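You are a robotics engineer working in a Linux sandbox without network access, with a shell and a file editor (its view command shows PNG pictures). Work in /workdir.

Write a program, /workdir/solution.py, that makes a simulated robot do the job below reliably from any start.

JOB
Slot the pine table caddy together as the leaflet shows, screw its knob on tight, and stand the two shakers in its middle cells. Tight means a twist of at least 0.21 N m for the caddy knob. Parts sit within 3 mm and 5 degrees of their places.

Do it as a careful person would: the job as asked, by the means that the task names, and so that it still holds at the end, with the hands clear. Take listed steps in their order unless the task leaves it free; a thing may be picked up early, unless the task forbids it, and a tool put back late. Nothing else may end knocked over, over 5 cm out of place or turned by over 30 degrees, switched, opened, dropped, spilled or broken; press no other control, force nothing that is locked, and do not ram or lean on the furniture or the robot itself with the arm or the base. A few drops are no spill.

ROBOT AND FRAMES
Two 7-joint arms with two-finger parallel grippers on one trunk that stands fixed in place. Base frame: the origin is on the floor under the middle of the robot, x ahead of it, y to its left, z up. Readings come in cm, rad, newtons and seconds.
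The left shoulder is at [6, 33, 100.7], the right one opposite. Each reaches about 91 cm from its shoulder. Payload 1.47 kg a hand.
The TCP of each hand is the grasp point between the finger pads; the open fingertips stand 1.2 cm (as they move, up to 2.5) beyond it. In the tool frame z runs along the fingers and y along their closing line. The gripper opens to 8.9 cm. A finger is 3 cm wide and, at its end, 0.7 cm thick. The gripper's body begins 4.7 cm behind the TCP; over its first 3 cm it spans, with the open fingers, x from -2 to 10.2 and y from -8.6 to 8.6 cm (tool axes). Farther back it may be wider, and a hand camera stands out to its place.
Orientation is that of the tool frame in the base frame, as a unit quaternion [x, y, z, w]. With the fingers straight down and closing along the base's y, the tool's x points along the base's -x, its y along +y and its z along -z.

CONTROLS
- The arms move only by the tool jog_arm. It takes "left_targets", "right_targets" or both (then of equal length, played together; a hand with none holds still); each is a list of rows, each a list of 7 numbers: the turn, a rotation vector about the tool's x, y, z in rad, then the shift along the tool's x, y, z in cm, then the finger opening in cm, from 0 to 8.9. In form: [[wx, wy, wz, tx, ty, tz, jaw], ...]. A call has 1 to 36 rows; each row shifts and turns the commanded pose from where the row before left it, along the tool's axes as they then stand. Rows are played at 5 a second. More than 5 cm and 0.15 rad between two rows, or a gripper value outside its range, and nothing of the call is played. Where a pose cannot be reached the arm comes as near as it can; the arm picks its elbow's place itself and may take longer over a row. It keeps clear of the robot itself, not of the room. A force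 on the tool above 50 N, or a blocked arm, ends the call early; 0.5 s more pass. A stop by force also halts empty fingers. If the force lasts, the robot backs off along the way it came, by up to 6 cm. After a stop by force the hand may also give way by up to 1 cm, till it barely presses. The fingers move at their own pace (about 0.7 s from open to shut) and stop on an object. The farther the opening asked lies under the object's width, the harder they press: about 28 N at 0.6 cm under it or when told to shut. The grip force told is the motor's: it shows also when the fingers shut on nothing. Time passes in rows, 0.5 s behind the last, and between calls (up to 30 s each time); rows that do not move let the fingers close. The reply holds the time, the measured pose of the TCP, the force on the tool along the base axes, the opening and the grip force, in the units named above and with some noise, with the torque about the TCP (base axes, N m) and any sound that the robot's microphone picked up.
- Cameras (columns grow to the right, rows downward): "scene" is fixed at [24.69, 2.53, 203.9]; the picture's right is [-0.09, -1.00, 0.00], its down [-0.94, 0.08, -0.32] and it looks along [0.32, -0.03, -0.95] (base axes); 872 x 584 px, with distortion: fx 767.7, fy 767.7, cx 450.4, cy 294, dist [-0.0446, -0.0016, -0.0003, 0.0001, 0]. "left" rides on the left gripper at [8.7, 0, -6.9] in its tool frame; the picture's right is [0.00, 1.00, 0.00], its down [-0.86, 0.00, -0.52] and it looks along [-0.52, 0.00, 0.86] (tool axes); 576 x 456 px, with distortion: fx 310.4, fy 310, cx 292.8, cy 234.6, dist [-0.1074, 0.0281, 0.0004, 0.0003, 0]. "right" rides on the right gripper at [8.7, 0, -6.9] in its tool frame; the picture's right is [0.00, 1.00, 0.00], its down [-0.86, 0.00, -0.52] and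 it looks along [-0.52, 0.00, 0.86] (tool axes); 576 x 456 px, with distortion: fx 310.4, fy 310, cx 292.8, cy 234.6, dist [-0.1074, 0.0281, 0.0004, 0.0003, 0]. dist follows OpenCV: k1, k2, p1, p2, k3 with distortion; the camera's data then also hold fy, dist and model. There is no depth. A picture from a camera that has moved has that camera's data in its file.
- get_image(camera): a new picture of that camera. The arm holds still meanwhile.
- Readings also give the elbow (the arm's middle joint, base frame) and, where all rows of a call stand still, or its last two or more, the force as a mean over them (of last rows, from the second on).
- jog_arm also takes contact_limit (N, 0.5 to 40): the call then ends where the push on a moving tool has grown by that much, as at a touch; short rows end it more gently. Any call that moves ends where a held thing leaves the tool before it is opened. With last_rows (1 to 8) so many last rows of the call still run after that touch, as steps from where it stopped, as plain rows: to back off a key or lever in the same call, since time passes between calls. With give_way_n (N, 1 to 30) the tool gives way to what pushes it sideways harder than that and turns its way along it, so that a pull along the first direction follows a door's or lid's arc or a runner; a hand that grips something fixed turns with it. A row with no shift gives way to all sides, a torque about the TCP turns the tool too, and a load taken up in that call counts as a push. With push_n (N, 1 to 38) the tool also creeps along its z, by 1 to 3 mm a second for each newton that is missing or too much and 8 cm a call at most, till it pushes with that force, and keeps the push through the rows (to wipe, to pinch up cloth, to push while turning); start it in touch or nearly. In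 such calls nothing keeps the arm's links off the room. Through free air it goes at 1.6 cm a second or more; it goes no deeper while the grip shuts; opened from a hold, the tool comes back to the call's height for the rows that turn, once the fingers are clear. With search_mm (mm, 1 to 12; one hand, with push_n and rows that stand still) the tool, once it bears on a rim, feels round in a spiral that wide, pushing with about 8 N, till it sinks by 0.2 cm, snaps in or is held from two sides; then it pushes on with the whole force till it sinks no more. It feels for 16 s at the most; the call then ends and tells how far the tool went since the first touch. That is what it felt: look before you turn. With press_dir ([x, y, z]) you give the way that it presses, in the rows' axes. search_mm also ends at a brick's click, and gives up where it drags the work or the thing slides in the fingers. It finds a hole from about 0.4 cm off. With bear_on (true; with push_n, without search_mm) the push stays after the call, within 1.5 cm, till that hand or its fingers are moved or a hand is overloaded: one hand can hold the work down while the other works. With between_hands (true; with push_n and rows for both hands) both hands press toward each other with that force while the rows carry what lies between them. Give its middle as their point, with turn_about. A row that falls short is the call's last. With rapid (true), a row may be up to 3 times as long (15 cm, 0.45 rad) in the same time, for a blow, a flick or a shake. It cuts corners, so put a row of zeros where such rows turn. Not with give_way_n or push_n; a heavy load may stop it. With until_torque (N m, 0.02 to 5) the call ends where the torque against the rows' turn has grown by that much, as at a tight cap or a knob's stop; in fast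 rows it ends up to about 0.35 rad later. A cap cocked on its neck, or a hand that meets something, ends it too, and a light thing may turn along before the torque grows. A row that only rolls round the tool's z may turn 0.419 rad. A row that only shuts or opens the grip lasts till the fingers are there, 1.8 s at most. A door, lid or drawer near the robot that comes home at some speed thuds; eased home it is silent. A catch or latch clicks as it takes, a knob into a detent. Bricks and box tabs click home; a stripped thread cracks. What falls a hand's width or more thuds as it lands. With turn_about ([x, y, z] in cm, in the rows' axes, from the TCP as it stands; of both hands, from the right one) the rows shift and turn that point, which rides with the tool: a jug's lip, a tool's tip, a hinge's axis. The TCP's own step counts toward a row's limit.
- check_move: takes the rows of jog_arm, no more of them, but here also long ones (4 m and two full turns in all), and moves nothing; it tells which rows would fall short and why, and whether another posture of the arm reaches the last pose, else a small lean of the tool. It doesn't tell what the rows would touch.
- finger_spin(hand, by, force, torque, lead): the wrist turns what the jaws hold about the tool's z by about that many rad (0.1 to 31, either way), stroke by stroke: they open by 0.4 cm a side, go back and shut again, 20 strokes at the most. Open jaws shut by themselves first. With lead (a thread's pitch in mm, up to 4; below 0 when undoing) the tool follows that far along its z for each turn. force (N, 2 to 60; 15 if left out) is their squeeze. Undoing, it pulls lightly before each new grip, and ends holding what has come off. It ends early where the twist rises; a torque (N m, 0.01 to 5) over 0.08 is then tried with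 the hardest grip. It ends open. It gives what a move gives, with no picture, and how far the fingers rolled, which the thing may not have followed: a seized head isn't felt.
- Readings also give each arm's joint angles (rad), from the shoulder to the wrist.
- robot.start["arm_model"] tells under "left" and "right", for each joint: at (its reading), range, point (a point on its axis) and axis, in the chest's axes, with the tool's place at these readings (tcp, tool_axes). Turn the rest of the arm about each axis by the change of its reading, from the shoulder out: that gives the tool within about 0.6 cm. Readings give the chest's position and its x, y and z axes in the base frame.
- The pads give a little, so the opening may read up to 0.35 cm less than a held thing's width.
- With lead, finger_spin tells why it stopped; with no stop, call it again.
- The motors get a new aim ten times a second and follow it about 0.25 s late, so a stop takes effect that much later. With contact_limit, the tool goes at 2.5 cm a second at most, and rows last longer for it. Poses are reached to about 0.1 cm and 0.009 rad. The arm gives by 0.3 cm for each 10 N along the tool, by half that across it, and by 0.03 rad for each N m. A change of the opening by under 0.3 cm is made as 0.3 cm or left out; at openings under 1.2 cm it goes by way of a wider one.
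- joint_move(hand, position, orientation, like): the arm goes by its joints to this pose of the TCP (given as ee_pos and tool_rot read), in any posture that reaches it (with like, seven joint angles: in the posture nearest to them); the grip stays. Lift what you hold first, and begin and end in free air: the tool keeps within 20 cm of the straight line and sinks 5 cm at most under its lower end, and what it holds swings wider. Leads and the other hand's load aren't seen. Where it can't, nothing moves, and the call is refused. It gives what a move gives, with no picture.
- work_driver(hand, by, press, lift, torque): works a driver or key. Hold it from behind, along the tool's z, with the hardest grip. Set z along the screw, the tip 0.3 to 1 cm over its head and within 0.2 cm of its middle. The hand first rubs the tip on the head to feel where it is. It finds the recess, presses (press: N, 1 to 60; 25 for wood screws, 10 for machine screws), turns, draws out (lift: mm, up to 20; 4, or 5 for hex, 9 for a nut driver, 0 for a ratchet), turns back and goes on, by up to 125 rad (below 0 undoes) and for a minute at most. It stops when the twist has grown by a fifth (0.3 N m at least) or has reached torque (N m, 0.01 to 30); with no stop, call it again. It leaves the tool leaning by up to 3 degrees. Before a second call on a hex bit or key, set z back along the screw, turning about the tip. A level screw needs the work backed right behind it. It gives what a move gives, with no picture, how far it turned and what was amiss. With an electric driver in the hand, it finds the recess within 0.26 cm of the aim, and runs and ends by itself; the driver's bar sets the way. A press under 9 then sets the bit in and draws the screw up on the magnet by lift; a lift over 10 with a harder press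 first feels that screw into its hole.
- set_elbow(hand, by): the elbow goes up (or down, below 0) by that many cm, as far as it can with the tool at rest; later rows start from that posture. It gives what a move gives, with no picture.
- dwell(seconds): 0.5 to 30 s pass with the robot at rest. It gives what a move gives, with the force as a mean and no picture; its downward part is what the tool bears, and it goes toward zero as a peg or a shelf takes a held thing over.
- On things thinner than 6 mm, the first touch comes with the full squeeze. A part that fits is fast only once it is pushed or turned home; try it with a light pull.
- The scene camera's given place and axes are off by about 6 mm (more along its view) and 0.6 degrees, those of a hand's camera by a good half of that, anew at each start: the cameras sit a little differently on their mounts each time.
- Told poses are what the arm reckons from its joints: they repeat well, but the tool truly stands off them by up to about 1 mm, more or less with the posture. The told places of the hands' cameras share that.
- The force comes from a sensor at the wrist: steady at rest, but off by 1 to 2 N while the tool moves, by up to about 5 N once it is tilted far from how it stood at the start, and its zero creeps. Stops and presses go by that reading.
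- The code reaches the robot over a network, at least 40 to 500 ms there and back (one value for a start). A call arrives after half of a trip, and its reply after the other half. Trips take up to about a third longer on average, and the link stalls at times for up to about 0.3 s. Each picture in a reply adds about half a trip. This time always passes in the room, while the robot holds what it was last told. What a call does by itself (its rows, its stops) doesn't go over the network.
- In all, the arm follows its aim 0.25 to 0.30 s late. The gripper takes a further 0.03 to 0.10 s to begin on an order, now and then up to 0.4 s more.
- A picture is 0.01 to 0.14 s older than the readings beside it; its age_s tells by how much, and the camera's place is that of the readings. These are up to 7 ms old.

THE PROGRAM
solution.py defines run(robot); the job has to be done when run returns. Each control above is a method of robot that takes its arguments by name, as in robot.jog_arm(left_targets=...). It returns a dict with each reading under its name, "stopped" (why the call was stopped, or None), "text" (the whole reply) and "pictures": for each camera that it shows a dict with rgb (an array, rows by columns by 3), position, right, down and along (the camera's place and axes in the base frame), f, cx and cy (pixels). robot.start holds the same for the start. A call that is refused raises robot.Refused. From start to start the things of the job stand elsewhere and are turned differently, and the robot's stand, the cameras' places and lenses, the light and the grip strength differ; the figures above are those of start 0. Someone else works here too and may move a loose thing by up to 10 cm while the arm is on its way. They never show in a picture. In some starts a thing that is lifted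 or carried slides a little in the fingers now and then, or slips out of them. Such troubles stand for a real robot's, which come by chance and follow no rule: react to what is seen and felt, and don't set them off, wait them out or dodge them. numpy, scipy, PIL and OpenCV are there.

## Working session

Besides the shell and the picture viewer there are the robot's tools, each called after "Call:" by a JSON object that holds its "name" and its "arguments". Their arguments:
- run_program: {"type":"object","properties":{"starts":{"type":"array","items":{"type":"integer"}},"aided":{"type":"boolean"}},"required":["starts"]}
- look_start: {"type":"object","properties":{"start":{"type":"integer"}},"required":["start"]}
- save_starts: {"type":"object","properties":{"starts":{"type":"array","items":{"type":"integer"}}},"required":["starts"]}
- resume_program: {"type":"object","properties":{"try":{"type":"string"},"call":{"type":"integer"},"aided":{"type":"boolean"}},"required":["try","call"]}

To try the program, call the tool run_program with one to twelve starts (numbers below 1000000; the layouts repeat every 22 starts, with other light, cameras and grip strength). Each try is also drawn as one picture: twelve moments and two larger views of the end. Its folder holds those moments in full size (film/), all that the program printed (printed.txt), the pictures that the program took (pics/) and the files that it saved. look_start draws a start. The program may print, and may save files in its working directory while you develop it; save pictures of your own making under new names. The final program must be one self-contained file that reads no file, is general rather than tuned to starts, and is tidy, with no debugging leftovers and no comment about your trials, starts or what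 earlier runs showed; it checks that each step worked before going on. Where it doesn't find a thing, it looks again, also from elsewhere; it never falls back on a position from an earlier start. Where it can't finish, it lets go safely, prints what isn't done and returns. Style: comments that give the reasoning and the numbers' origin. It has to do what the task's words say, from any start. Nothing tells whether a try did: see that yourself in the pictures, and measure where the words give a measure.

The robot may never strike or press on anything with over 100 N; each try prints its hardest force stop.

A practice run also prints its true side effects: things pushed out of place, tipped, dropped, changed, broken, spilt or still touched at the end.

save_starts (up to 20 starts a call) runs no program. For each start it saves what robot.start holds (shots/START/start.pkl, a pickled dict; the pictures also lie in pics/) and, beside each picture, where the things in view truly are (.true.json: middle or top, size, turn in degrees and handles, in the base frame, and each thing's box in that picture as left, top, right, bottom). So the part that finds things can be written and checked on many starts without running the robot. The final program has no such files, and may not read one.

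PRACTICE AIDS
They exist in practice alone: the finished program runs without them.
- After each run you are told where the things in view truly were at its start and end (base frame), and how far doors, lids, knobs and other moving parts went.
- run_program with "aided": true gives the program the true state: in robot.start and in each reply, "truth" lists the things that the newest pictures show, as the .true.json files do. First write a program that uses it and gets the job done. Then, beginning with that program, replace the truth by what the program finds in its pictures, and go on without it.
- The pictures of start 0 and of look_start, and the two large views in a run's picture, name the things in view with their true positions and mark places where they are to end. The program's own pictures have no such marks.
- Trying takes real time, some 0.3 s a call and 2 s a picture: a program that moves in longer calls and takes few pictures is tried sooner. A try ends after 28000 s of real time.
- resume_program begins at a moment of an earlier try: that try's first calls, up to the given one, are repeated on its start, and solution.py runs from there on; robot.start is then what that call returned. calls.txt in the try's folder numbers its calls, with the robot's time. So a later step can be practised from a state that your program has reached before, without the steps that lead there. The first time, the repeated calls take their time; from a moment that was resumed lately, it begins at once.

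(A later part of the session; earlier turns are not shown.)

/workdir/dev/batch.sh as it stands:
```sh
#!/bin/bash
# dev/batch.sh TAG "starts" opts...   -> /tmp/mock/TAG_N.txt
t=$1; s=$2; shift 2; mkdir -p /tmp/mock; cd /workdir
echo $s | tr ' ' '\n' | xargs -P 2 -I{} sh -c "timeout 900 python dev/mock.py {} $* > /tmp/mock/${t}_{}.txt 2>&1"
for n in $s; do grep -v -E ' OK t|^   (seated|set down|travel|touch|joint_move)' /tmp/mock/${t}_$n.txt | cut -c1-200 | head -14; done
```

```bash
cd /workdir; cat src/80_job.py; (dev/batch.sh c10 "1 4 9 13" > /tmp/c10.txt 2>&1 &)
```

```text
# ---------------------------------------------------------------- the job

ON_POST = 0.9       # how far the knob slides onto the post before the thread begins
PITCH = 0.1         # of that thread
TIGHT = 0.3         # N m: well over the 0.21 asked for, and under the 0.44 at which the pads slip
CELL_AT = 3.55      # a middle cell's centre, half way between middle rail and side rail
CADDY = [block(-12, 12, -8.5, 8.5, 0, 8.6)]


class Job(Handling):

    def __init__(self, robot):
        super().__init__(robot)
        self.site = None        # the room that the caddy will take up
        self.laid_at = None     # where its floor was laid

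    # -- making room

    def choose_site(self):
        """Where on the cutting board the caddy is built: across the robot, between the racks,
        and near enough for the far rail, the last cross board and the far cell."""
        scene, (left, right) = self.scene, self.arms
        loose = [scene.knob, *scene.shakers]
        options = []
        for x, y in itertools.product(np.arange(-7.4, 4), np.arange(-12, 12.1, 0.5)):
            site = Body("site", CADDY, scene.mat.out((x, y, 0)), scene.mat.R @ spin(np.pi / 2))
            if scene.clearance(site.carry(site.balls), [scene.mat, *scene.family(scene.floor), *loose]) < 1.5:
                continue
            rail = Frame(site.out((0, -RAIL_AT, 8)), site.R @ tool_axes(np.pi, 30 * DEG))
            cross = Frame(site.out((10.2, 0, 13)), site.R @ tool_axes(-np.pi / 2, 35 * DEG))
            cell = Frame(site.out((0, -CELL_AT, 19.5)), tool_axes(0))
            spare = min(left.spare(rail), right.spare(cross), max(a.spare(cell) for a in self.arms))
            crowd = sum(self.in_the_way(b, site) for b in loose)
            options.append((min(spare, 1.5) + 0.1 * spare - 0.5 * crowd, site))
        if not options:
            raise Trouble("there is no room to build the caddy")
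        self.site = max(options, key=lambda option: option[0])[1]

    @staticmethod
    def in_the_way(body, site, room=2.8):
        """Whether a loose thing is too near the caddy for the hands to work on either."""
        balls = body.world().carry(body.balls)
        return (site.distance(balls[:, :3]) - balls[:, 3]).min() < room

    def spots(self, body, arms):
        """Free places on the cutting board or beside it, from where one of the arms can go on."""
        scene, options = self.scene, []
        ignore = [scene.mat, body]
        for x, y in itertools.product(np.arange(-13.5, 12, 1.5), np.arange(-49.5, 50, 1.5)):
            if 33.5 < abs(y) < 40:      # not on the cutting board's rim
                continue
            point = scene.mat.out((x, y, 0))
            point[2] = scene.support(point)
            # The knob is laid pointing away, so it can't roll toward the table's edge.
            pose = lying(body, 0).moved(point) if body is scene.knob else Frame(point)
            if body is scene.knob and x < -11.5:
                continue
            body_balls = pose.carry(body.balls)
            room = min(scene.clearance(body_balls, ignore),
                       (self.site.distance(body_balls[:, :3]) - body_balls[:, 3]).min() - 2)
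            spare = max(arm.spare(Frame(point + 13 * EZ, tool_axes(0))) for arm in arms)
            if room > 1.2:
                # Near the table's edges, what slipped or toppled could roll off.
                edge = (0.3 * max(-10 - x, 0) + 0.1 * max(abs(y) - 33, 0)) * (1 + 2 * (body is scene.knob))
                cost = 0.6 * (4 - min(room, 4)) + 0.8 * (1.5 - min(spare, 1.5)) + edge
                options.append((cost + 0.01 * norm(point - self.site.middle()), pose))
        goals = []
        for cost, pose in sorted(options, key=lambda option: option[0]):
            if all(norm(pose.t - goal.pose.t) > 2.9 for goal in goals) and len(goals) < 120:
                goals += [Goal(p, 1, cost) for p in ([pose] if body is scene.knob else turns(pose, 18))]
        # A knob that can only be held from above is stood on its foot instead.
        for goal in goals[:8] * (body is scene.knob):
            point = goal.pose.out(body.pivot)
            upright = Frame(np.r_[point[:2], scene.support(point)])
            goals += [Goal(p, 1, goal.cost + 8) for p in turns(upright, 12)]
        return goals

    def put_aside(self, body, arms=None):
        if not self.set_down(body, lambda: self.spots(body, arms or self.arms)):
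            raise Trouble(f"there is no way to put the {body.name} aside")

    def make_room(self, body, room=1.5):
        """Put aside what would hinder the work on a body: what a hand still holds, what is at
        the caddy, and a standing shaker that the body has fallen against."""
        scene = self.scene
        fallen = not body.parent and (body.tipped or not stands(body))
        for other in sorted((*scene.shakers, scene.knob), key=lambda b: (not b.parent, not stands(b))):
            if other is body or other.home or any(arm.held is body for arm in self.arms):
                continue
            balls = body.world().carry(body.balls)
            against = fallen and stands(other) and (other.distance(balls[:, :3]) - balls[:, 3]).min() < 1.2
            if other.parent or against or self.in_the_way(other, self.site, room):
                self.put_aside(other, None if other is scene.knob else self.cell_arms())
                self.doubtful.update([body] * int(against))

    def cell_arms(self):
        """The arm that reaches straight down into the far cell best, as a list."""
        cell = Frame(self.site.world().out((0, -CELL_AT, 19.5)), tool_axes(0))
        return [max(self.arms, key=lambda arm: arm.spare(cell))]

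    def place_floor(self):
        floor = self.scene.floor
        self.choose_site()
        # A bare floor is the same turned by half; its axes are then taken as those of the site.
        sites = turns(self.site, 1 if self.scene.family(floor)[1:] else 2)
        for _ in range(4):
            self.make_room(floor, 2.8)
            for site in sites:
                if not floor.parent and np.all(np.less(floor.apart(site), (0.8, 4 * DEG))):
                    floor.put(floor @ site.inverse() @ self.site)
                    self.site.put(floor.world(), floor)
                    self.laid_at = floor.world()
                    return
            if not self.set_down(floor, lambda: [Goal(site, 1, 0) for site in sites]):
                raise Trouble("the caddy floor is out of reach")
        raise Trouble("the caddy floor doesn't stay in its place")

    def keep_floor(self):
        """Bring the floor back if it has been moved, since the far cell is at the end of the
        arms' reach. Once cross boards are in, the fingers can't get at the post."""
        floor = self.scene.floor
        moved = floor.parent or np.any(np.greater(floor.world().apart(self.laid_at), (2, 8 * DEG)))
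        if moved and len(self.scene.family(floor)) <= 3:
            self.place_floor()

    # -- the leaflet's steps; seats are in the floor's axes (x to the left, y toward the robot)

    def place_board(self, boards, places, yaw, entry):
        """Slot one of some like boards in at one of the free places, at the first if it can be."""
        scene = self.scene
        if not any(arm.held in boards for arm in self.arms):
            self.keep_floor()
        used = [b for b in boards if b.parent is scene.floor]
        places = [p for p in places if all(norm(b.t - p) > 3 for b in used)]
        goals = [Goal(seat, entry, 5 * k) for k, place in enumerate(places[:2])
                 for seat in turns(Frame(place, spin(yaw), scene.floor), 2)]
        # One in a hand comes first, then one that has fallen, then the one nearest in its rack.
        boards = sorted((b for b in boards if b not in used), key=lambda b: (bool(b.home), b.parent is None))
        for _ in range(3):
            for board in boards:
                self.make_room(board)
                if self.fit_in(board, goals):
                    # Another may have leaned on this one.
                    return self.doubtful.update(b for b in boards if b.parent is None)
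                if board.tipped and self.in_the_way(board, self.site, 0.5):
                    break
            if boards[0].tipped:
                self.drag(boards[0])
        raise Trouble(f"the {boards[0].name} is out of reach")

    def place_side_rail(self):
        """The far one first; the tabs go 1 cm into the floor."""
        self.place_board(self.scene.side_rails, [(0, y, FLOOR_THICK - TAB) for y in (-RAIL_AT, RAIL_AT)], 0, TAB)

    def place_cross_board(self, k):
        """It meets the side rails 4.6 cm above the floor."""
        self.place_board(self.scene.cross_boards, [(-CROSS_AT[k], 0, FLOOR_THICK)], np.pi / 2, 4.6)

    def place_middle_rail(self):
        self.place_board([self.scene.middle_rail], [(0, 0, FLOOR_THICK)], 0, POST_TOP - FLOOR_THICK)

    def bring(self, body, goals, arms, **options):
        """Fit a loose thing in; if no arm can do that in one go, by way of a place between."""
        if self.failures > 1 and any(arm.held is body for arm in self.arms):
            self.put_aside(body, arms)      # for a fresh grip
        for _ in range(3):
            self.make_room(body)
            if self.fit_in(body, goals, **options):
                return
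            self.put_aside(body, arms)
        raise Trouble(f"the {body.name} is out of reach")

    def place_knob(self):
        seat = Frame(EZ * (POST_TOP - ON_POST), parent=self.scene.floor)
        self.bring(self.scene.knob, [Goal(p, ON_POST, 0) for p in turns(seat, 24)], self.arms)

    def place_shaker(self, k):
        """The far cell first, for the shaker that is nearer to the arm that can reach it."""
        scene, arms = self.scene, self.cell_arms() if k == 0 else self.arms
        free = [b for b in scene.shakers if not b.home]
        seat = Frame((0, (-CELL_AT, CELL_AT)[k], FLOOR_THICK), parent=scene.floor)
        # One that is in a hand, or was left on the caddy, comes first.
        body = min(free, key=lambda b: (b.parent is None, not self.in_the_way(b, self.site),
                                        not stands(b), norm(b.middle() - arms[0].shoulder)))
        if not stands(body) and body.parent is None:
            self.make_room(body)
            self.put_aside(body, arms)
        # In the cell's middle the glass would graze the knob's bulb on its way down.
        self.bring(body, [Goal(p, 7.2, 0) for p in turns(seat, 36)], arms, aside=0.45)

    # -- screwing the knob on

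    def holds(self, arm):
        """Grips on an arm's own side that keep the caddy from turning: the end of the outer cross
        board that sticks out toward the robot, or the end of the middle rail."""
        floor, s = self.scene.floor.world(), arm.sign
        for tilt in (45, 55, 70):
            for place, yaw, width, cost in (((10.2 * s, 10.0, 6.8), -90, 0.8, 0),
                                            ((9.6 * s, 0, 9.3), 90 + 90 * s, 1.4, 0.5)):
                pose = floor @ Frame(place, tool_axes(yaw * DEG, tilt * DEG))
                yield Grip(pose, pose.t, width, width + 2.0, cost)

    def plan_screwing(self):
        """The turning arm, the other arm's grip, and the first and last yaw of a stroke."""
        scene, options = self.scene, []
        top = scene.knob.world().out(6.1 * EZ)
        arm = max(self.arms, key=lambda a: a.spare(Frame(top, tool_axes(0))))
        yaws = arm.azimuth(top) + np.arange(130, -131, -13) * DEG
        hands = [arm.balls(Frame(top, tool_axes(yaw)), gap=4.5) for yaw in yaws]
        for grip in self.holds(arm.other):
            cost = (grip.cost + arm.other.strain([grip.pose], 4)[0] + self.crowding(
                arm.other, grip.pose, (grip.width, grip.opening), scene.family(scene.floor)))
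            holder = arm.other.balls(grip.pose, gap=grip.width)
            free = [between(hand, holder) > APART for hand in hands]
            runs = [list(run) for ok, run in itertools.groupby(range(len(yaws)), free.__getitem__) if ok]
            run = max(runs, key=len, default=[])
            if len(run) > 8:
                options.append((cost - 0.1 * len(run), grip, yaws[run[0]], yaws[run[-1]]))
        cost, *choice = min(options, key=lambda option: option[0], default=[np.inf])
        if cost == np.inf:
            raise Trouble("there is no way to hold the caddy while its knob is turned")
        return arm, *choice

    def hold_caddy(self, arm, grip):
        floor = self.scene.floor
        own = floor.world().inverse() @ grip.pose
        self.travel(arm, grip.pose.moved(6 * EZ), OPEN)
        if not self.sees(floor, [arm.look()]):
            raise Trouble("the caddy isn't where it was")
        pose = floor.world() @ own
        arm.jaw = grip.opening
        arm.go(pose.moved(5 * EZ))
        if arm.feel(pose, 6, 0.5, 0.2) > 0.3:
            raise Trouble("the holding hand met the caddy too soon")
        arm.set_jaw(0)
        if abs(arm.gap - grip.width) > 0.3:
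            raise Trouble("the holding hand didn't get hold of the caddy")

    def stroke(self, arm, start, angle, step, **options):
        """Grip the knob, turn it by an angle, let go and turn back; returns (turned, stopped)."""
        arm.set_jaw(0)
        if not 2.6 < arm.gap < 3.4:
            self.lose(self.scene.knob)
            raise Trouble("the knob isn't between the fingers")
        count, before = int(np.ceil(abs(angle) / step)), arm.twist(arm.tool)
        row = vec(0, 0, 1, 0, 0, PITCH / (2 * np.pi)) * angle / count
        stopped = arm.play([row] * count, **options)
        turned = before - arm.twist(arm.tool)
        arm.set_jaw(4.5)
        back = arm.twist(arm.tool) - arm.twist(start)
        count = int(np.ceil(abs(back) / 0.38)) or 1
        arm.play([vec(0, 0, back / count, 0, 0, 0)] * count + [np.zeros(6)])
        # The hand may have given way; put it over the post again, at the height it has come to.
        start = Frame(np.r_[start.t[:2], arm.tool.t[2]], start.R)
        if not arm.at(start, 0.08, DEG):
            arm.go(start)
        return turned, "torque" in stopped

    def tighten_knob(self):
        scene, knob = self.scene, self.scene.knob
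        if not knob.home:
            self.place_knob()
        arm, grip, first, last = self.plan_screwing()
        self.withdraw(arm)
        self.hold_caddy(arm.other, grip)
        height = 6.1 + knob.t[2]
        self.travel(arm, arm.leaned(Frame(scene.floor.out(EZ * (height + 5)), tool_axes(first))), OPEN)
        if not self.sees(scene.floor, [arm.look()]):
            raise Trouble("the caddy isn't where it was")
        start = Frame(scene.floor.out(EZ * height), tool_axes(first))
        arm.jaw = 5.0
        arm.go(arm.path(arm.tool.world(), start.moved(3 * EZ)))
        if arm.feel(start, 6, 0.5, 0.2) > 0.3:
            raise Trouble("the turning hand met the knob too soon")
        # The thread is six turns long. A push sets it in; quick strokes end as the twist rises.
        total, stopped = self.stroke(arm, start, first - last, 0.3, push_n=5)
        while not stopped and total < 10 * 2 * np.pi:
            turned, stopped = self.stroke(arm, start, first - last, 0.36, until_torque=0.2)
            total += max(turned, 0.5)
        # The reading at rest relaxes, so tight means: a fresh grip meets that twist again at once.
        tight = False
        for _ in range(6 if stopped else 0):
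            turned, stopped = self.stroke(arm, start, 1.5, 0.1, until_torque=TIGHT)
            tight = stopped and turned < 0.4
            if tight:
                break
        self.let_go_of_all()
        seat = Frame(EZ * (FLOOR_THICK + scene.middle_rail.high[2]), parent=scene.floor)
        knob.put(seat.world(), scene.floor)
        if not tight:
            raise Trouble("the knob doesn't get tight")
        if not self.verify(arm, knob, seat):
            raise Trouble("the knob doesn't sit on the middle rail")

    # -- the whole

    def steps(self):
        partial = functools.partial
        return [("find the parts", self.survey),
                ("lay the caddy floor ready", self.place_floor),
                *[(f"slot in side rail {k + 1}", self.place_side_rail) for k in range(2)],
                *[(f"slot in cross board {k + 1}", partial(self.place_cross_board, k)) for k in range(4)],
                ("slot in the middle rail", self.place_middle_rail),
                ("put the knob on the post", self.place_knob),
                ("screw the knob tight", self.tighten_knob),
                *[(f"stand shaker {k + 1} in its cell", partial(self.place_shaker, k)) for k in range(2)]]

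    def attempt(self, name, step):
        """Do a step; after trouble, get clear, take stock and try again."""
        self.failures, self.shunned = 0, []
        for count in range(7):
            try:
                if count and step != self.survey:
                    self.let_go_of_all()
                    self.take_stock()
                step()
                return True
            except Dropped as slip:
                self.lose(slip.body)
                print(f"{name}: {slip}")
            except Trouble as trouble:
                self.failures += 1
                print(f"{name}: {trouble}")
        return False

    def finish(self):
        """Put back what is still held, and take the hands away."""
        for arm in self.arms:
            with contextlib.suppress(Trouble):
                if arm.held:
                    self.travel(arm, arm.leaned(arm.taken_at.moved(3.5 * EZ)))
                    arm.feel(arm.over_source(self.scene.top() - MAT_THICK - 0.5), 5, enough=0.8)
                    self.release(arm)
        with contextlib.suppress(Trouble):
            self.let_go_of_all()
            for arm in self.arms:
                self.withdraw(arm)


def run(robot):
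    job = Job(robot)
    steps = job.steps()
    while steps and job.attempt(*steps[0]):
        steps.pop(0)
    job.finish()
    print("Not done: " + "; ".join(name for name, _ in steps) if steps else "The caddy is done.")
```

```bash
cd /workdir; awk 'length > 100 {print FILENAME":"FNR": "length}' src/*.py | wc -l; awk 'length > 105 {print FILENAME":"FNR": "$0}' src/*.py; cat dev/ed.py; cat dev/wrap.py; cat dev/inject.py
```

```text
94
src/30_vision.py:145:         self.peak_at = self.steps[1:-1] + 0.25 * np.clip((a - c) / np.minimum(a - 2 * b + c, -1e-6), -1, 1)
src/40_scene.py:60:         on_mat, on_floor = ((np.abs(b.world().into(point)) < b.high)[:2].all() for b in (self.mat, self.floor))
src/40_scene.py:146:             sweep([view], bodies, [], view.slack, {2: (1.2, 0.3), 3: (0.05, 0.005), 4: (0.05, 0.005)}, 24)
src/40_scene.py:219:         return (rests and self.near_mat(body.middle(), body) and (self.room(core, ignore) < 0.15).mean() < 0.4
src/40_scene.py:248:                 gaps = [b for b in self.family(body) if self.scores[b][1] > 80 and self.scores[b][0] < 0.12]
src/40_scene.py:249:                 rank = 0.5 ** len(gaps) * score * (0.4 + 0.6 * self.novelty(body, plans)) - self.unlikely(body)
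src/40_scene.py:281:                 if new and len(places) < 4 and (self.near_mat(body.middle(), body) if body.tipped else self.possible(body)):
src/40_scene.py:292:                                lambda p: self.near_mat(p, board) & (norm((p - lost)[:, :2], axis=1) < 28))
src/50_arm.py:133:         cost = (0.025 * np.maximum(7 - spare, 0) ** 2 + (turn / 1.9) ** 4 + 0.25 * roll ** 2 + 3 * (bend < 0)
src/50_arm.py:298:         hands = [Body("hand", hand_shapes(round(a.gap, 1)), a.tool.t, a.tool.R) for a in (self, self.other)]
src/60_crew.py:44:             while scene.clearance(arm.swept(arm.leaned(pose.moved(lifts[-1] * EZ))), scene.family(arm.held)) < SAFE:
src/60_crew.py:72:                 across = [a, a.moved(back * inward), b.moved(on * inward)] + [goal.moved(on * inward), goal] * bool(on)
src/60_crew.py:178:         poses = [camera_pose(target, arm.azimuth(target) + turn * DEG, slope * DEG, distance + extra, up * DEG)
src/60_crew.py:200:             if body in scene.known and not body.parent and colour_match([view], body, scene.known, 1) < 0.15:
src/60_crew.py:212:         options = [(*self.vantage(arm, target, slopes, distance), arm) for arm in self.arms if not arm.held]
src/60_crew.py:244:                 pose = arm.leaned(camera_pose(self.scene.mat.out((x, y + shift * arm.sign, 0)), 0, 0, height))
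src/60_crew.py:281:         things = [scene.floor, scene.long_rack, scene.short_rack, *scene.shakers, scene.knob, *scene.boards]
src/70_handling.py:55:         for back, shift, (room, aside, cost) in itertools.product((1.3, 1.8), (0, -0.7, 0.7), APPROACHES):
src/70_handling.py:64:     for side, tilt, x, depth in itertools.product((0, 180), range(10, 41, 5), (0, -1, -2.5, -4), (0.6, -1.1)):
src/70_handling.py:92:             places, (0, 180), (0, -12, 12, -25, 25), (0, -12, 12, -24, 24), (0.7, -0.15, -0.35), (2.2, 1.1)):
src/70_handling.py:112:         ways = [*top_grips(body), *rim_grips(body), *flat_grips(body)] if body.tipped else top_grips(body)
src/70_handling.py:188:         failed = [sum(np.all(np.less(g.pose.apart(p), (2.5, 20 * DEG))) for p in self.shunned) for g in choices]
src/70_handling.py:199:                 cost += 5 * np.any([b.hides(eye, points) for b in self.scene.besides([body])], 0).mean() ** 2
src/70_handling.py:266:         if min(rack.distance(pose.out(board.balls[:, :3])).min() for rack in (scene.long_rack, scene.short_rack)) < 0.3:
src/70_handling.py:270:         tools = [fingertips_on(board.middle() + x * pose.R[:, 0] + board.high[1] * EZ, yaw * DEG, tilt * DEG)
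src/70_handling.py:281:                     options += [(cost - gain, arm, tool, shift) for cost, tool in zip(costs, tools) if cost < np.inf]
src/70_handling.py:283:             if all(self.crowding(arm, tool.moved(share * shift), [0], [board]) < 1.5 for share in (0, 0.5, 1)):
src/70_handling.py:288:         """Move a board that can't be taken as it lies: the pads hold on it better than the table does."""
src/70_handling.py:450:         avoid = np.vstack([arm.swept(), arm.swept(lowest, lowest.moved(EZ * (goal.entry + 5)), gap=OPEN)])
src/70_handling.py:452:         foot = seat.out(body.balls[np.argsort(body.balls[:, 2])[:len(body.balls) // 3], :3] * [1, 1, 0.5])
src/70_handling.py:458:             return 1 - 0.5 * hand.hides(eye, foot + EZ * (goal.entry + 0.5)).mean() - max(end_on - 0.7, 0)
src/70_handling.py:493:                 scene.floor: UPRIGHT, views[1].slack: OTHER_ARM, arm.pinch: SLIDE + ROLL * (arm.gap > 1.5)})
src/70_handling.py:576:         scene.adjust(views, [body], {body: np.r_[side / 2, side / 2, rise / 3, vec(6, 6, 2) * side * DEG]})
src/70_handling.py:581:         return norm(shift[:, :2], axis=1).max(), shift[:, 2].max(), angle_between(body.R[:, 2], seat.R[:, 2])
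src/70_handling.py:592:             body.home, body.play, body.tipped = Frame(seat.t, seat.R), JOINT_PLAY * (1 + 2 * is_turned(body)), False
src/70_handling.py:609:             options.append((arm.strain([tool], 3)[0] + 0.03 * tilt + self.crowding(arm, tool, [0], [board]), tool))
src/80_job.py:29:             if scene.clearance(site.carry(site.balls), [scene.mat, *scene.family(scene.floor), *loose]) < 1.5:
src/80_job.py:66:                 edge = (0.3 * max(-10 - x, 0) + 0.1 * max(abs(y) - 33, 0)) * (1 + 2 * (body is scene.knob))
src/80_job.py:93:             against = fallen and stands(other) and (other.distance(balls[:, :3]) - balls[:, 3]).min() < 1.2
src/80_job.py:140:         boards = sorted((b for b in boards if b not in used), key=lambda b: (bool(b.home), b.parent is None))
src/80_job.py:155:         self.place_board(self.scene.side_rails, [(0, y, FLOOR_THICK - TAB) for y in (-RAIL_AT, RAIL_AT)], 0, TAB)
src/80_job.py:304:                 *[(f"slot in cross board {k + 1}", partial(self.place_cross_board, k)) for k in range(4)],
src/80_job.py:308:                 *[(f"stand shaker {k + 1} in its cell", partial(self.place_shaker, k)) for k in range(2)]]
def sub(f,a,b,n=1):
    s=open(f).read(); assert s.count(a)>=1,('missing',f,a); assert n!=1 or s.count(a)==1,('many',f,a,s.count(a)); open(f,'w').write(s.replace(a,b))
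def cut(f,a,b,new):
    s=open(f).read(); assert s.count(a)==1,('cut',f,a,s.count(a)); i=s.index(a); j=s.index(b,i+1) if b else len(s); open(f,'w').write(s[:i]+new+s[j:])
G,P,V,S,A,C,H,J=['/workdir/src/'+x for x in ('10_geometry.py','20_parts.py','30_vision.py','40_scene.py','50_arm.py','60_crew.py','70_handling.py','80_job.py')]; M='/workdir/dev/mock.py'


# ---- DEV LOGGING
import pickle as _pk, traceback as _tb, time as _time, builtins as _bi
CAP=1300
class _Log:
    def __init__(s, robot):
        s.r=robot; s.start=robot.start; s.Refused=robot.Refused; s.L=[('start',{},s.pack(robot.start))]; s.f=open('trace.txt','w'); s.t=0
    def pack(s,d):
        d=dict(d); d['pictures']={k:dict(p,rgb=cv2.imencode('.png',np.asarray(p['rgb']))[1]) for k,p in (d.get('pictures') or {}).items()}; return d
    def note(s,*a): _bi.print(len(s.L)-1,'t%.0f'%s.t,*a,file=s.f,flush=True)
    def __getattr__(s,name):
        def call(**k):
            if s.t>CAP: raise SystemError('CAP')
            who='>'.join(f.name for f in _tb.extract_stack()[:-1] if f.name not in ('run','_run','attempt','call','play','<module>','<listcomp>') and 'solution' in f.filename)
            try: r=getattr(s.r,name)(**k)
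            except s.Refused as e:
                s.L.append((name,k,str(e))); s.note(name,'REFUSED',e); raise
            s.L.append((name,k,s.pack(r if name=='get_image' else dict(r,pictures=None)))); s.t=r.get('time',s.t)
            h=k.get('hand') or k.get('camera') or ('left' if 'left_targets' in k else 'right')
            if name=='get_image': s.note('pic',h[0],who); return r
            f=lambda v:' '.join('%.2f'%x for x in v)
            s.note(name[:3],h[0],who,{a:b for a,b in k.items() if a in('contact_limit','until_torque','push_n')} or '','p',f(r[h+'_ee_pos']),'g',r[h+'_finger_gap'],'F',f(r[h+'_wrist_force']),'Tz',r[h+'_torque'][2],'q',f(r[h+'_joint angles']),'STOP '+r['stopped'][:50] if r['stopped'] else '',*[l for l in r['text'].split('\n') if 'sound' in l.lower() or 'heard' in l.lower()])
            return r
        return call
_run=run
def run(robot):
    global print
    R=_Log(robot)
    def print(*a): _bi.print(len(R.L)-1,*a); R.note('PRINT',*a)
    att=Job.attempt
    def attempt(self,name,step):
        ok=att(self,name,step); R.note('==',name,ok); return ok
    Job.attempt=attempt
    try: _run(R)
    except Exception: _bi.print(_tb.format_exc()[-1500:])
    finally:
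        _pk.dump(R.L,open('log.pkl','wb')); _bi.print('time',R.t,'calls',len(R.L))


# ---- DEV: injected drops
_play=Arm.play; _hold=Arm.hold; _INJ={'steps':None,'k':0,'left':None}
_att0=Job.attempt
def _attempt(self,name,step):
    if _INJ['steps'] is None:
        rob=self.arms[0].robot; rng=_INJ['rng']=np.random.default_rng(int(np.asarray(rob.start['pictures']['scene']['rgb']).sum()))
        _INJ['steps']=[int(rng.integers(2,9))]*(rng.random()<PB)+[9]*(rng.random()<PK)+[int(rng.integers(11,13))]*(rng.random()<PS); print('INJECT',_INJ['steps'])
    _INJ['k']=[n for n,_ in self.steps()].index(name); return _att0(self,name,step)
Job.attempt=_attempt
def _hold2(self,body,point):
    _hold(self,body,point)
    if _INJ['k'] in _INJ['steps']: _INJ['steps'].remove(_INJ['k']); _INJ['left']=int(_INJ['rng'].integers(8,24))
Arm.hold=_hold2
def _play2(self,rows,**o):
    if self.held and _INJ['left'] is not None and not o:
        if len(rows)<=_INJ['left']: _INJ['left']-=len(rows)
        else:
            n=_INJ['left']; _INJ['left']=None
            R=[[*map(float,r),0.0 if i<n else min(self.gap+1.2,8.9)] for i,r in enumerate([*rows,np.zeros(6)][:n+2])]
            self.robot.jog_arm(**{self.side+'_targets':R}); self.robot.dwell(seconds=0.5)
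            return self.call('jog_arm',**{self.side+'_targets':[[0.0]*7]*4})
    return _play(self,rows,**o)
Arm.play=_play2
PB,PK,PS=0.7,0.5,0.3
```

```bash
cd /workdir; cp -r src /tmp/src_c10; awk 'length > 100 && length <= 105 {print FILENAME":"FNR": "$0}' src/*.py | sed 's/^src\///; s/_[a-z]*\.py//'; cat /tmp/c10.txt
```

```text
20:86:     return Body(name, shapes, patches=[("wood", *(np.vstack([f[k] for f in faces]) for k in (1, 2)))])
20:97:     rack = Body(name, shapes, patches=[flat_patch("grey", (-4, -2, 0, 2, 4), between, [RACK_BASE], EZ)])
30:83:                          y * g + p1 * (r + 2 * y * y) + 2 * p2 * x * y], -1) * self.focal + self.centre
30:114:         self.own, self.owner, self.uv, self.tangents = own[keep], owner[keep], uv[keep], tangents[keep]
30:125:             i, j = cKDTree(uv).query_pairs(0.25 * min(scale.max(), 30) + 2.5, output_type="ndarray").T
30:305:         (points, tangents), cells = self.old, np.zeros((self.BINS, len(self.X), len(self.Y)), np.uint8)
30:330:                 layer = cv2.blur(np.maximum(xx + yy - 6 * along, 0) * scale.astype(np.float32), (3, 3))
30:390:     a Frame with x along it. An edge from one plan is slid along its lines of sight to suit the rest."""
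30:399:             scores = allowed(middle) * sum(plan.strength(z, points, span[:, None]) for plan in plans)
30:415:     for rim, roll in itertools.product((TAB * (board.shapes is SIDE_RAIL), height), range(0, 360, 12)):
40:43:             ("side rail", SIDE_RAIL, -6), ("side rail", SIDE_RAIL, 0), ("middle rail", MIDDLE_RAIL, 6)])
40:100:         slopes = [(z[i], (z[j] - z[i]) / (h[j] - h[i]), h[i]) for i in range(8) for j in range(8, 15)]
40:184:         """The usual ways for a body to rest, each as (pose about the origin, yaws, whether aslant)."""
40:196:             return Frame(EZ * (self.top() + z) - R @ body.pivot, R), np.arange(0, 360, step) * DEG, True
40:200:         return ([(Frame(EZ * (self.top() + FLOOR_THICK)), [0.0], False), resting(180 * EY, 4.5, 360)]
40:201:                 + [(lying(body, self.top() + z), np.arange(0, 360, 10) * DEG, False) for z in (1.3, 7)]
40:216:             rests = not (is_turned(body) and stands(body)) or abs(pose.t[2] - self.support(pose.t)) < 0.8
40:238:         """Search the views for a body; the best few places are fitted. Returns how well it shows."""
40:240:         needed, best = SHOWN * (1.3 if body in self.boards else 1), (-np.inf, 0.0, body.world(), False)
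40:250:                 best = max(best, (rank, score, body.world(), body.tipped), key=lambda entry: entry[0])
50:145:         poses = [(a.toward(b, s), yaws[0] + s * (yaws[1] - yaws[0])) for s in np.arange(1, n + 1) / n]
50:169:         return np.vstack([(p @ self.in_hand()).carry(self.held.balls) for p in poses or [self.tool]])
50:181:         """The tool's pose over where the load came from, with the load's underside at this height."""
50:211:             stopped = self.call("jog_arm", **{self.side + "_targets": rows[first:first + 36]}, **options)
50:221:         steps = [0.5] + [1] * int(np.ceil(effort[-1] - 1.25)) + [0.5, 0.25] if effort[-1] > 0.6 else [1]
60:312:             poses = [Frame(place + 3 * EZ * bool(roll), tool_axes(toward, tilt * DEG) @ spin(roll * DEG))
70:57:             yield Grip(Frame(point - R @ vec(shift, aside, back), R), point, width, width + room, cost)
70:162:         costs = (arm.strain(poses, [goal.entry + 1 for goal in goals]) + [goal.cost for goal in goals]
70:167:             cost = costs[i] + self.crowding(arm, poses[i], (width, width + 1.2), self.scene.family(body))
70:191:             options += [(g.cost + 3 * f + cost, arm, g) for g, f, cost in zip(choices, failed, costs)]
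70:225:             self.travel(arm, arm.leaned(before(grip, body)), OPEN if grip.away is EZ else grip.opening)
70:267:             raise Trouble(f"the {board.name} is out of reach, and its rack would slide along with it")
70:280:                     costs = arm.strain(tools, 4) + arm.strain([tool.moved(shift) for tool in tools], 4)
70:317:         attitudes = [spin(yaw * DEG) @ rot(EY * pitch * DEG) @ rot(EX * roll * DEG) for yaw, pitch, roll
70:318:                      in itertools.product(range(0, 360, 30), (0, -25, 25, -55, 55), range(0, 360, 30))]
70:327:             options += [(costs[i], Frame(poses.t[i], poses.R[i]), grip) for i in np.argsort(costs)[:8]]
70:334:             coming = taker.balls(*(ready.moved(rise * EZ) for rise in (0, 4, 8, 12)), gap=grip.opening)
70:335:             if (scene.clearance(np.vstack([giving, coming, taker.balls(taking)]), [board]) > SAFE + 0.5
70:389:             sweep(views, [body], others, pinch, {0: (1, 0.125), 2: (1, 0.125), 4: (6 * DEG, DEG)}, 24)
70:451:         hand = Body("hand", hand_shapes(round(arm.gap, 1)), lowest.t + EZ * (goal.entry + 0.5), lowest.R)
70:464:         if (ahead < 35 and abs(aside) < 0.4 * ahead and -0.2 < up / ahead < 0.45 and watcher.jaw == OPEN
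70:476:         sweep([side], caddy, scene.known, side.slack, {0: (0.8, 0.1), 1: (0.8, 0.1), 2: (0.4, 0.4)}, 20)
70:541:             # The post fits to within 1 mm. A part that stands on the rim is tried a bit to each side.
70:561:         """Whether an earlier try, or a fall, has left the part in its place, as a fresh look shows."""
70:571:         """Measure how far a part is off its seat: (sideways, in height, slant); infinite if unseen."""
70:575:         sweep(views, [body], scene.known, body, {0: (side, 0.1), 1: (side, 0.1), 2: (rise, 0.1)}, 24)
70:584:         """Check in pictures that a part sits in its place, pressing a board home that stands proud."""
80:72:                 goals += [Goal(p, 1, cost) for p in ([pose] if body is scene.knob else turns(pose, 18))]
80:89:         for other in sorted((*scene.shakers, scene.knob), key=lambda b: (not b.parent, not stands(b))):
80:217:             runs = [list(run) for ok, run in itertools.groupby(range(len(yaws)), free.__getitem__) if ok]
80:269:         self.travel(arm, arm.leaned(Frame(scene.floor.out(EZ * (height + 5)), tool_axes(first))), OPEN)
```

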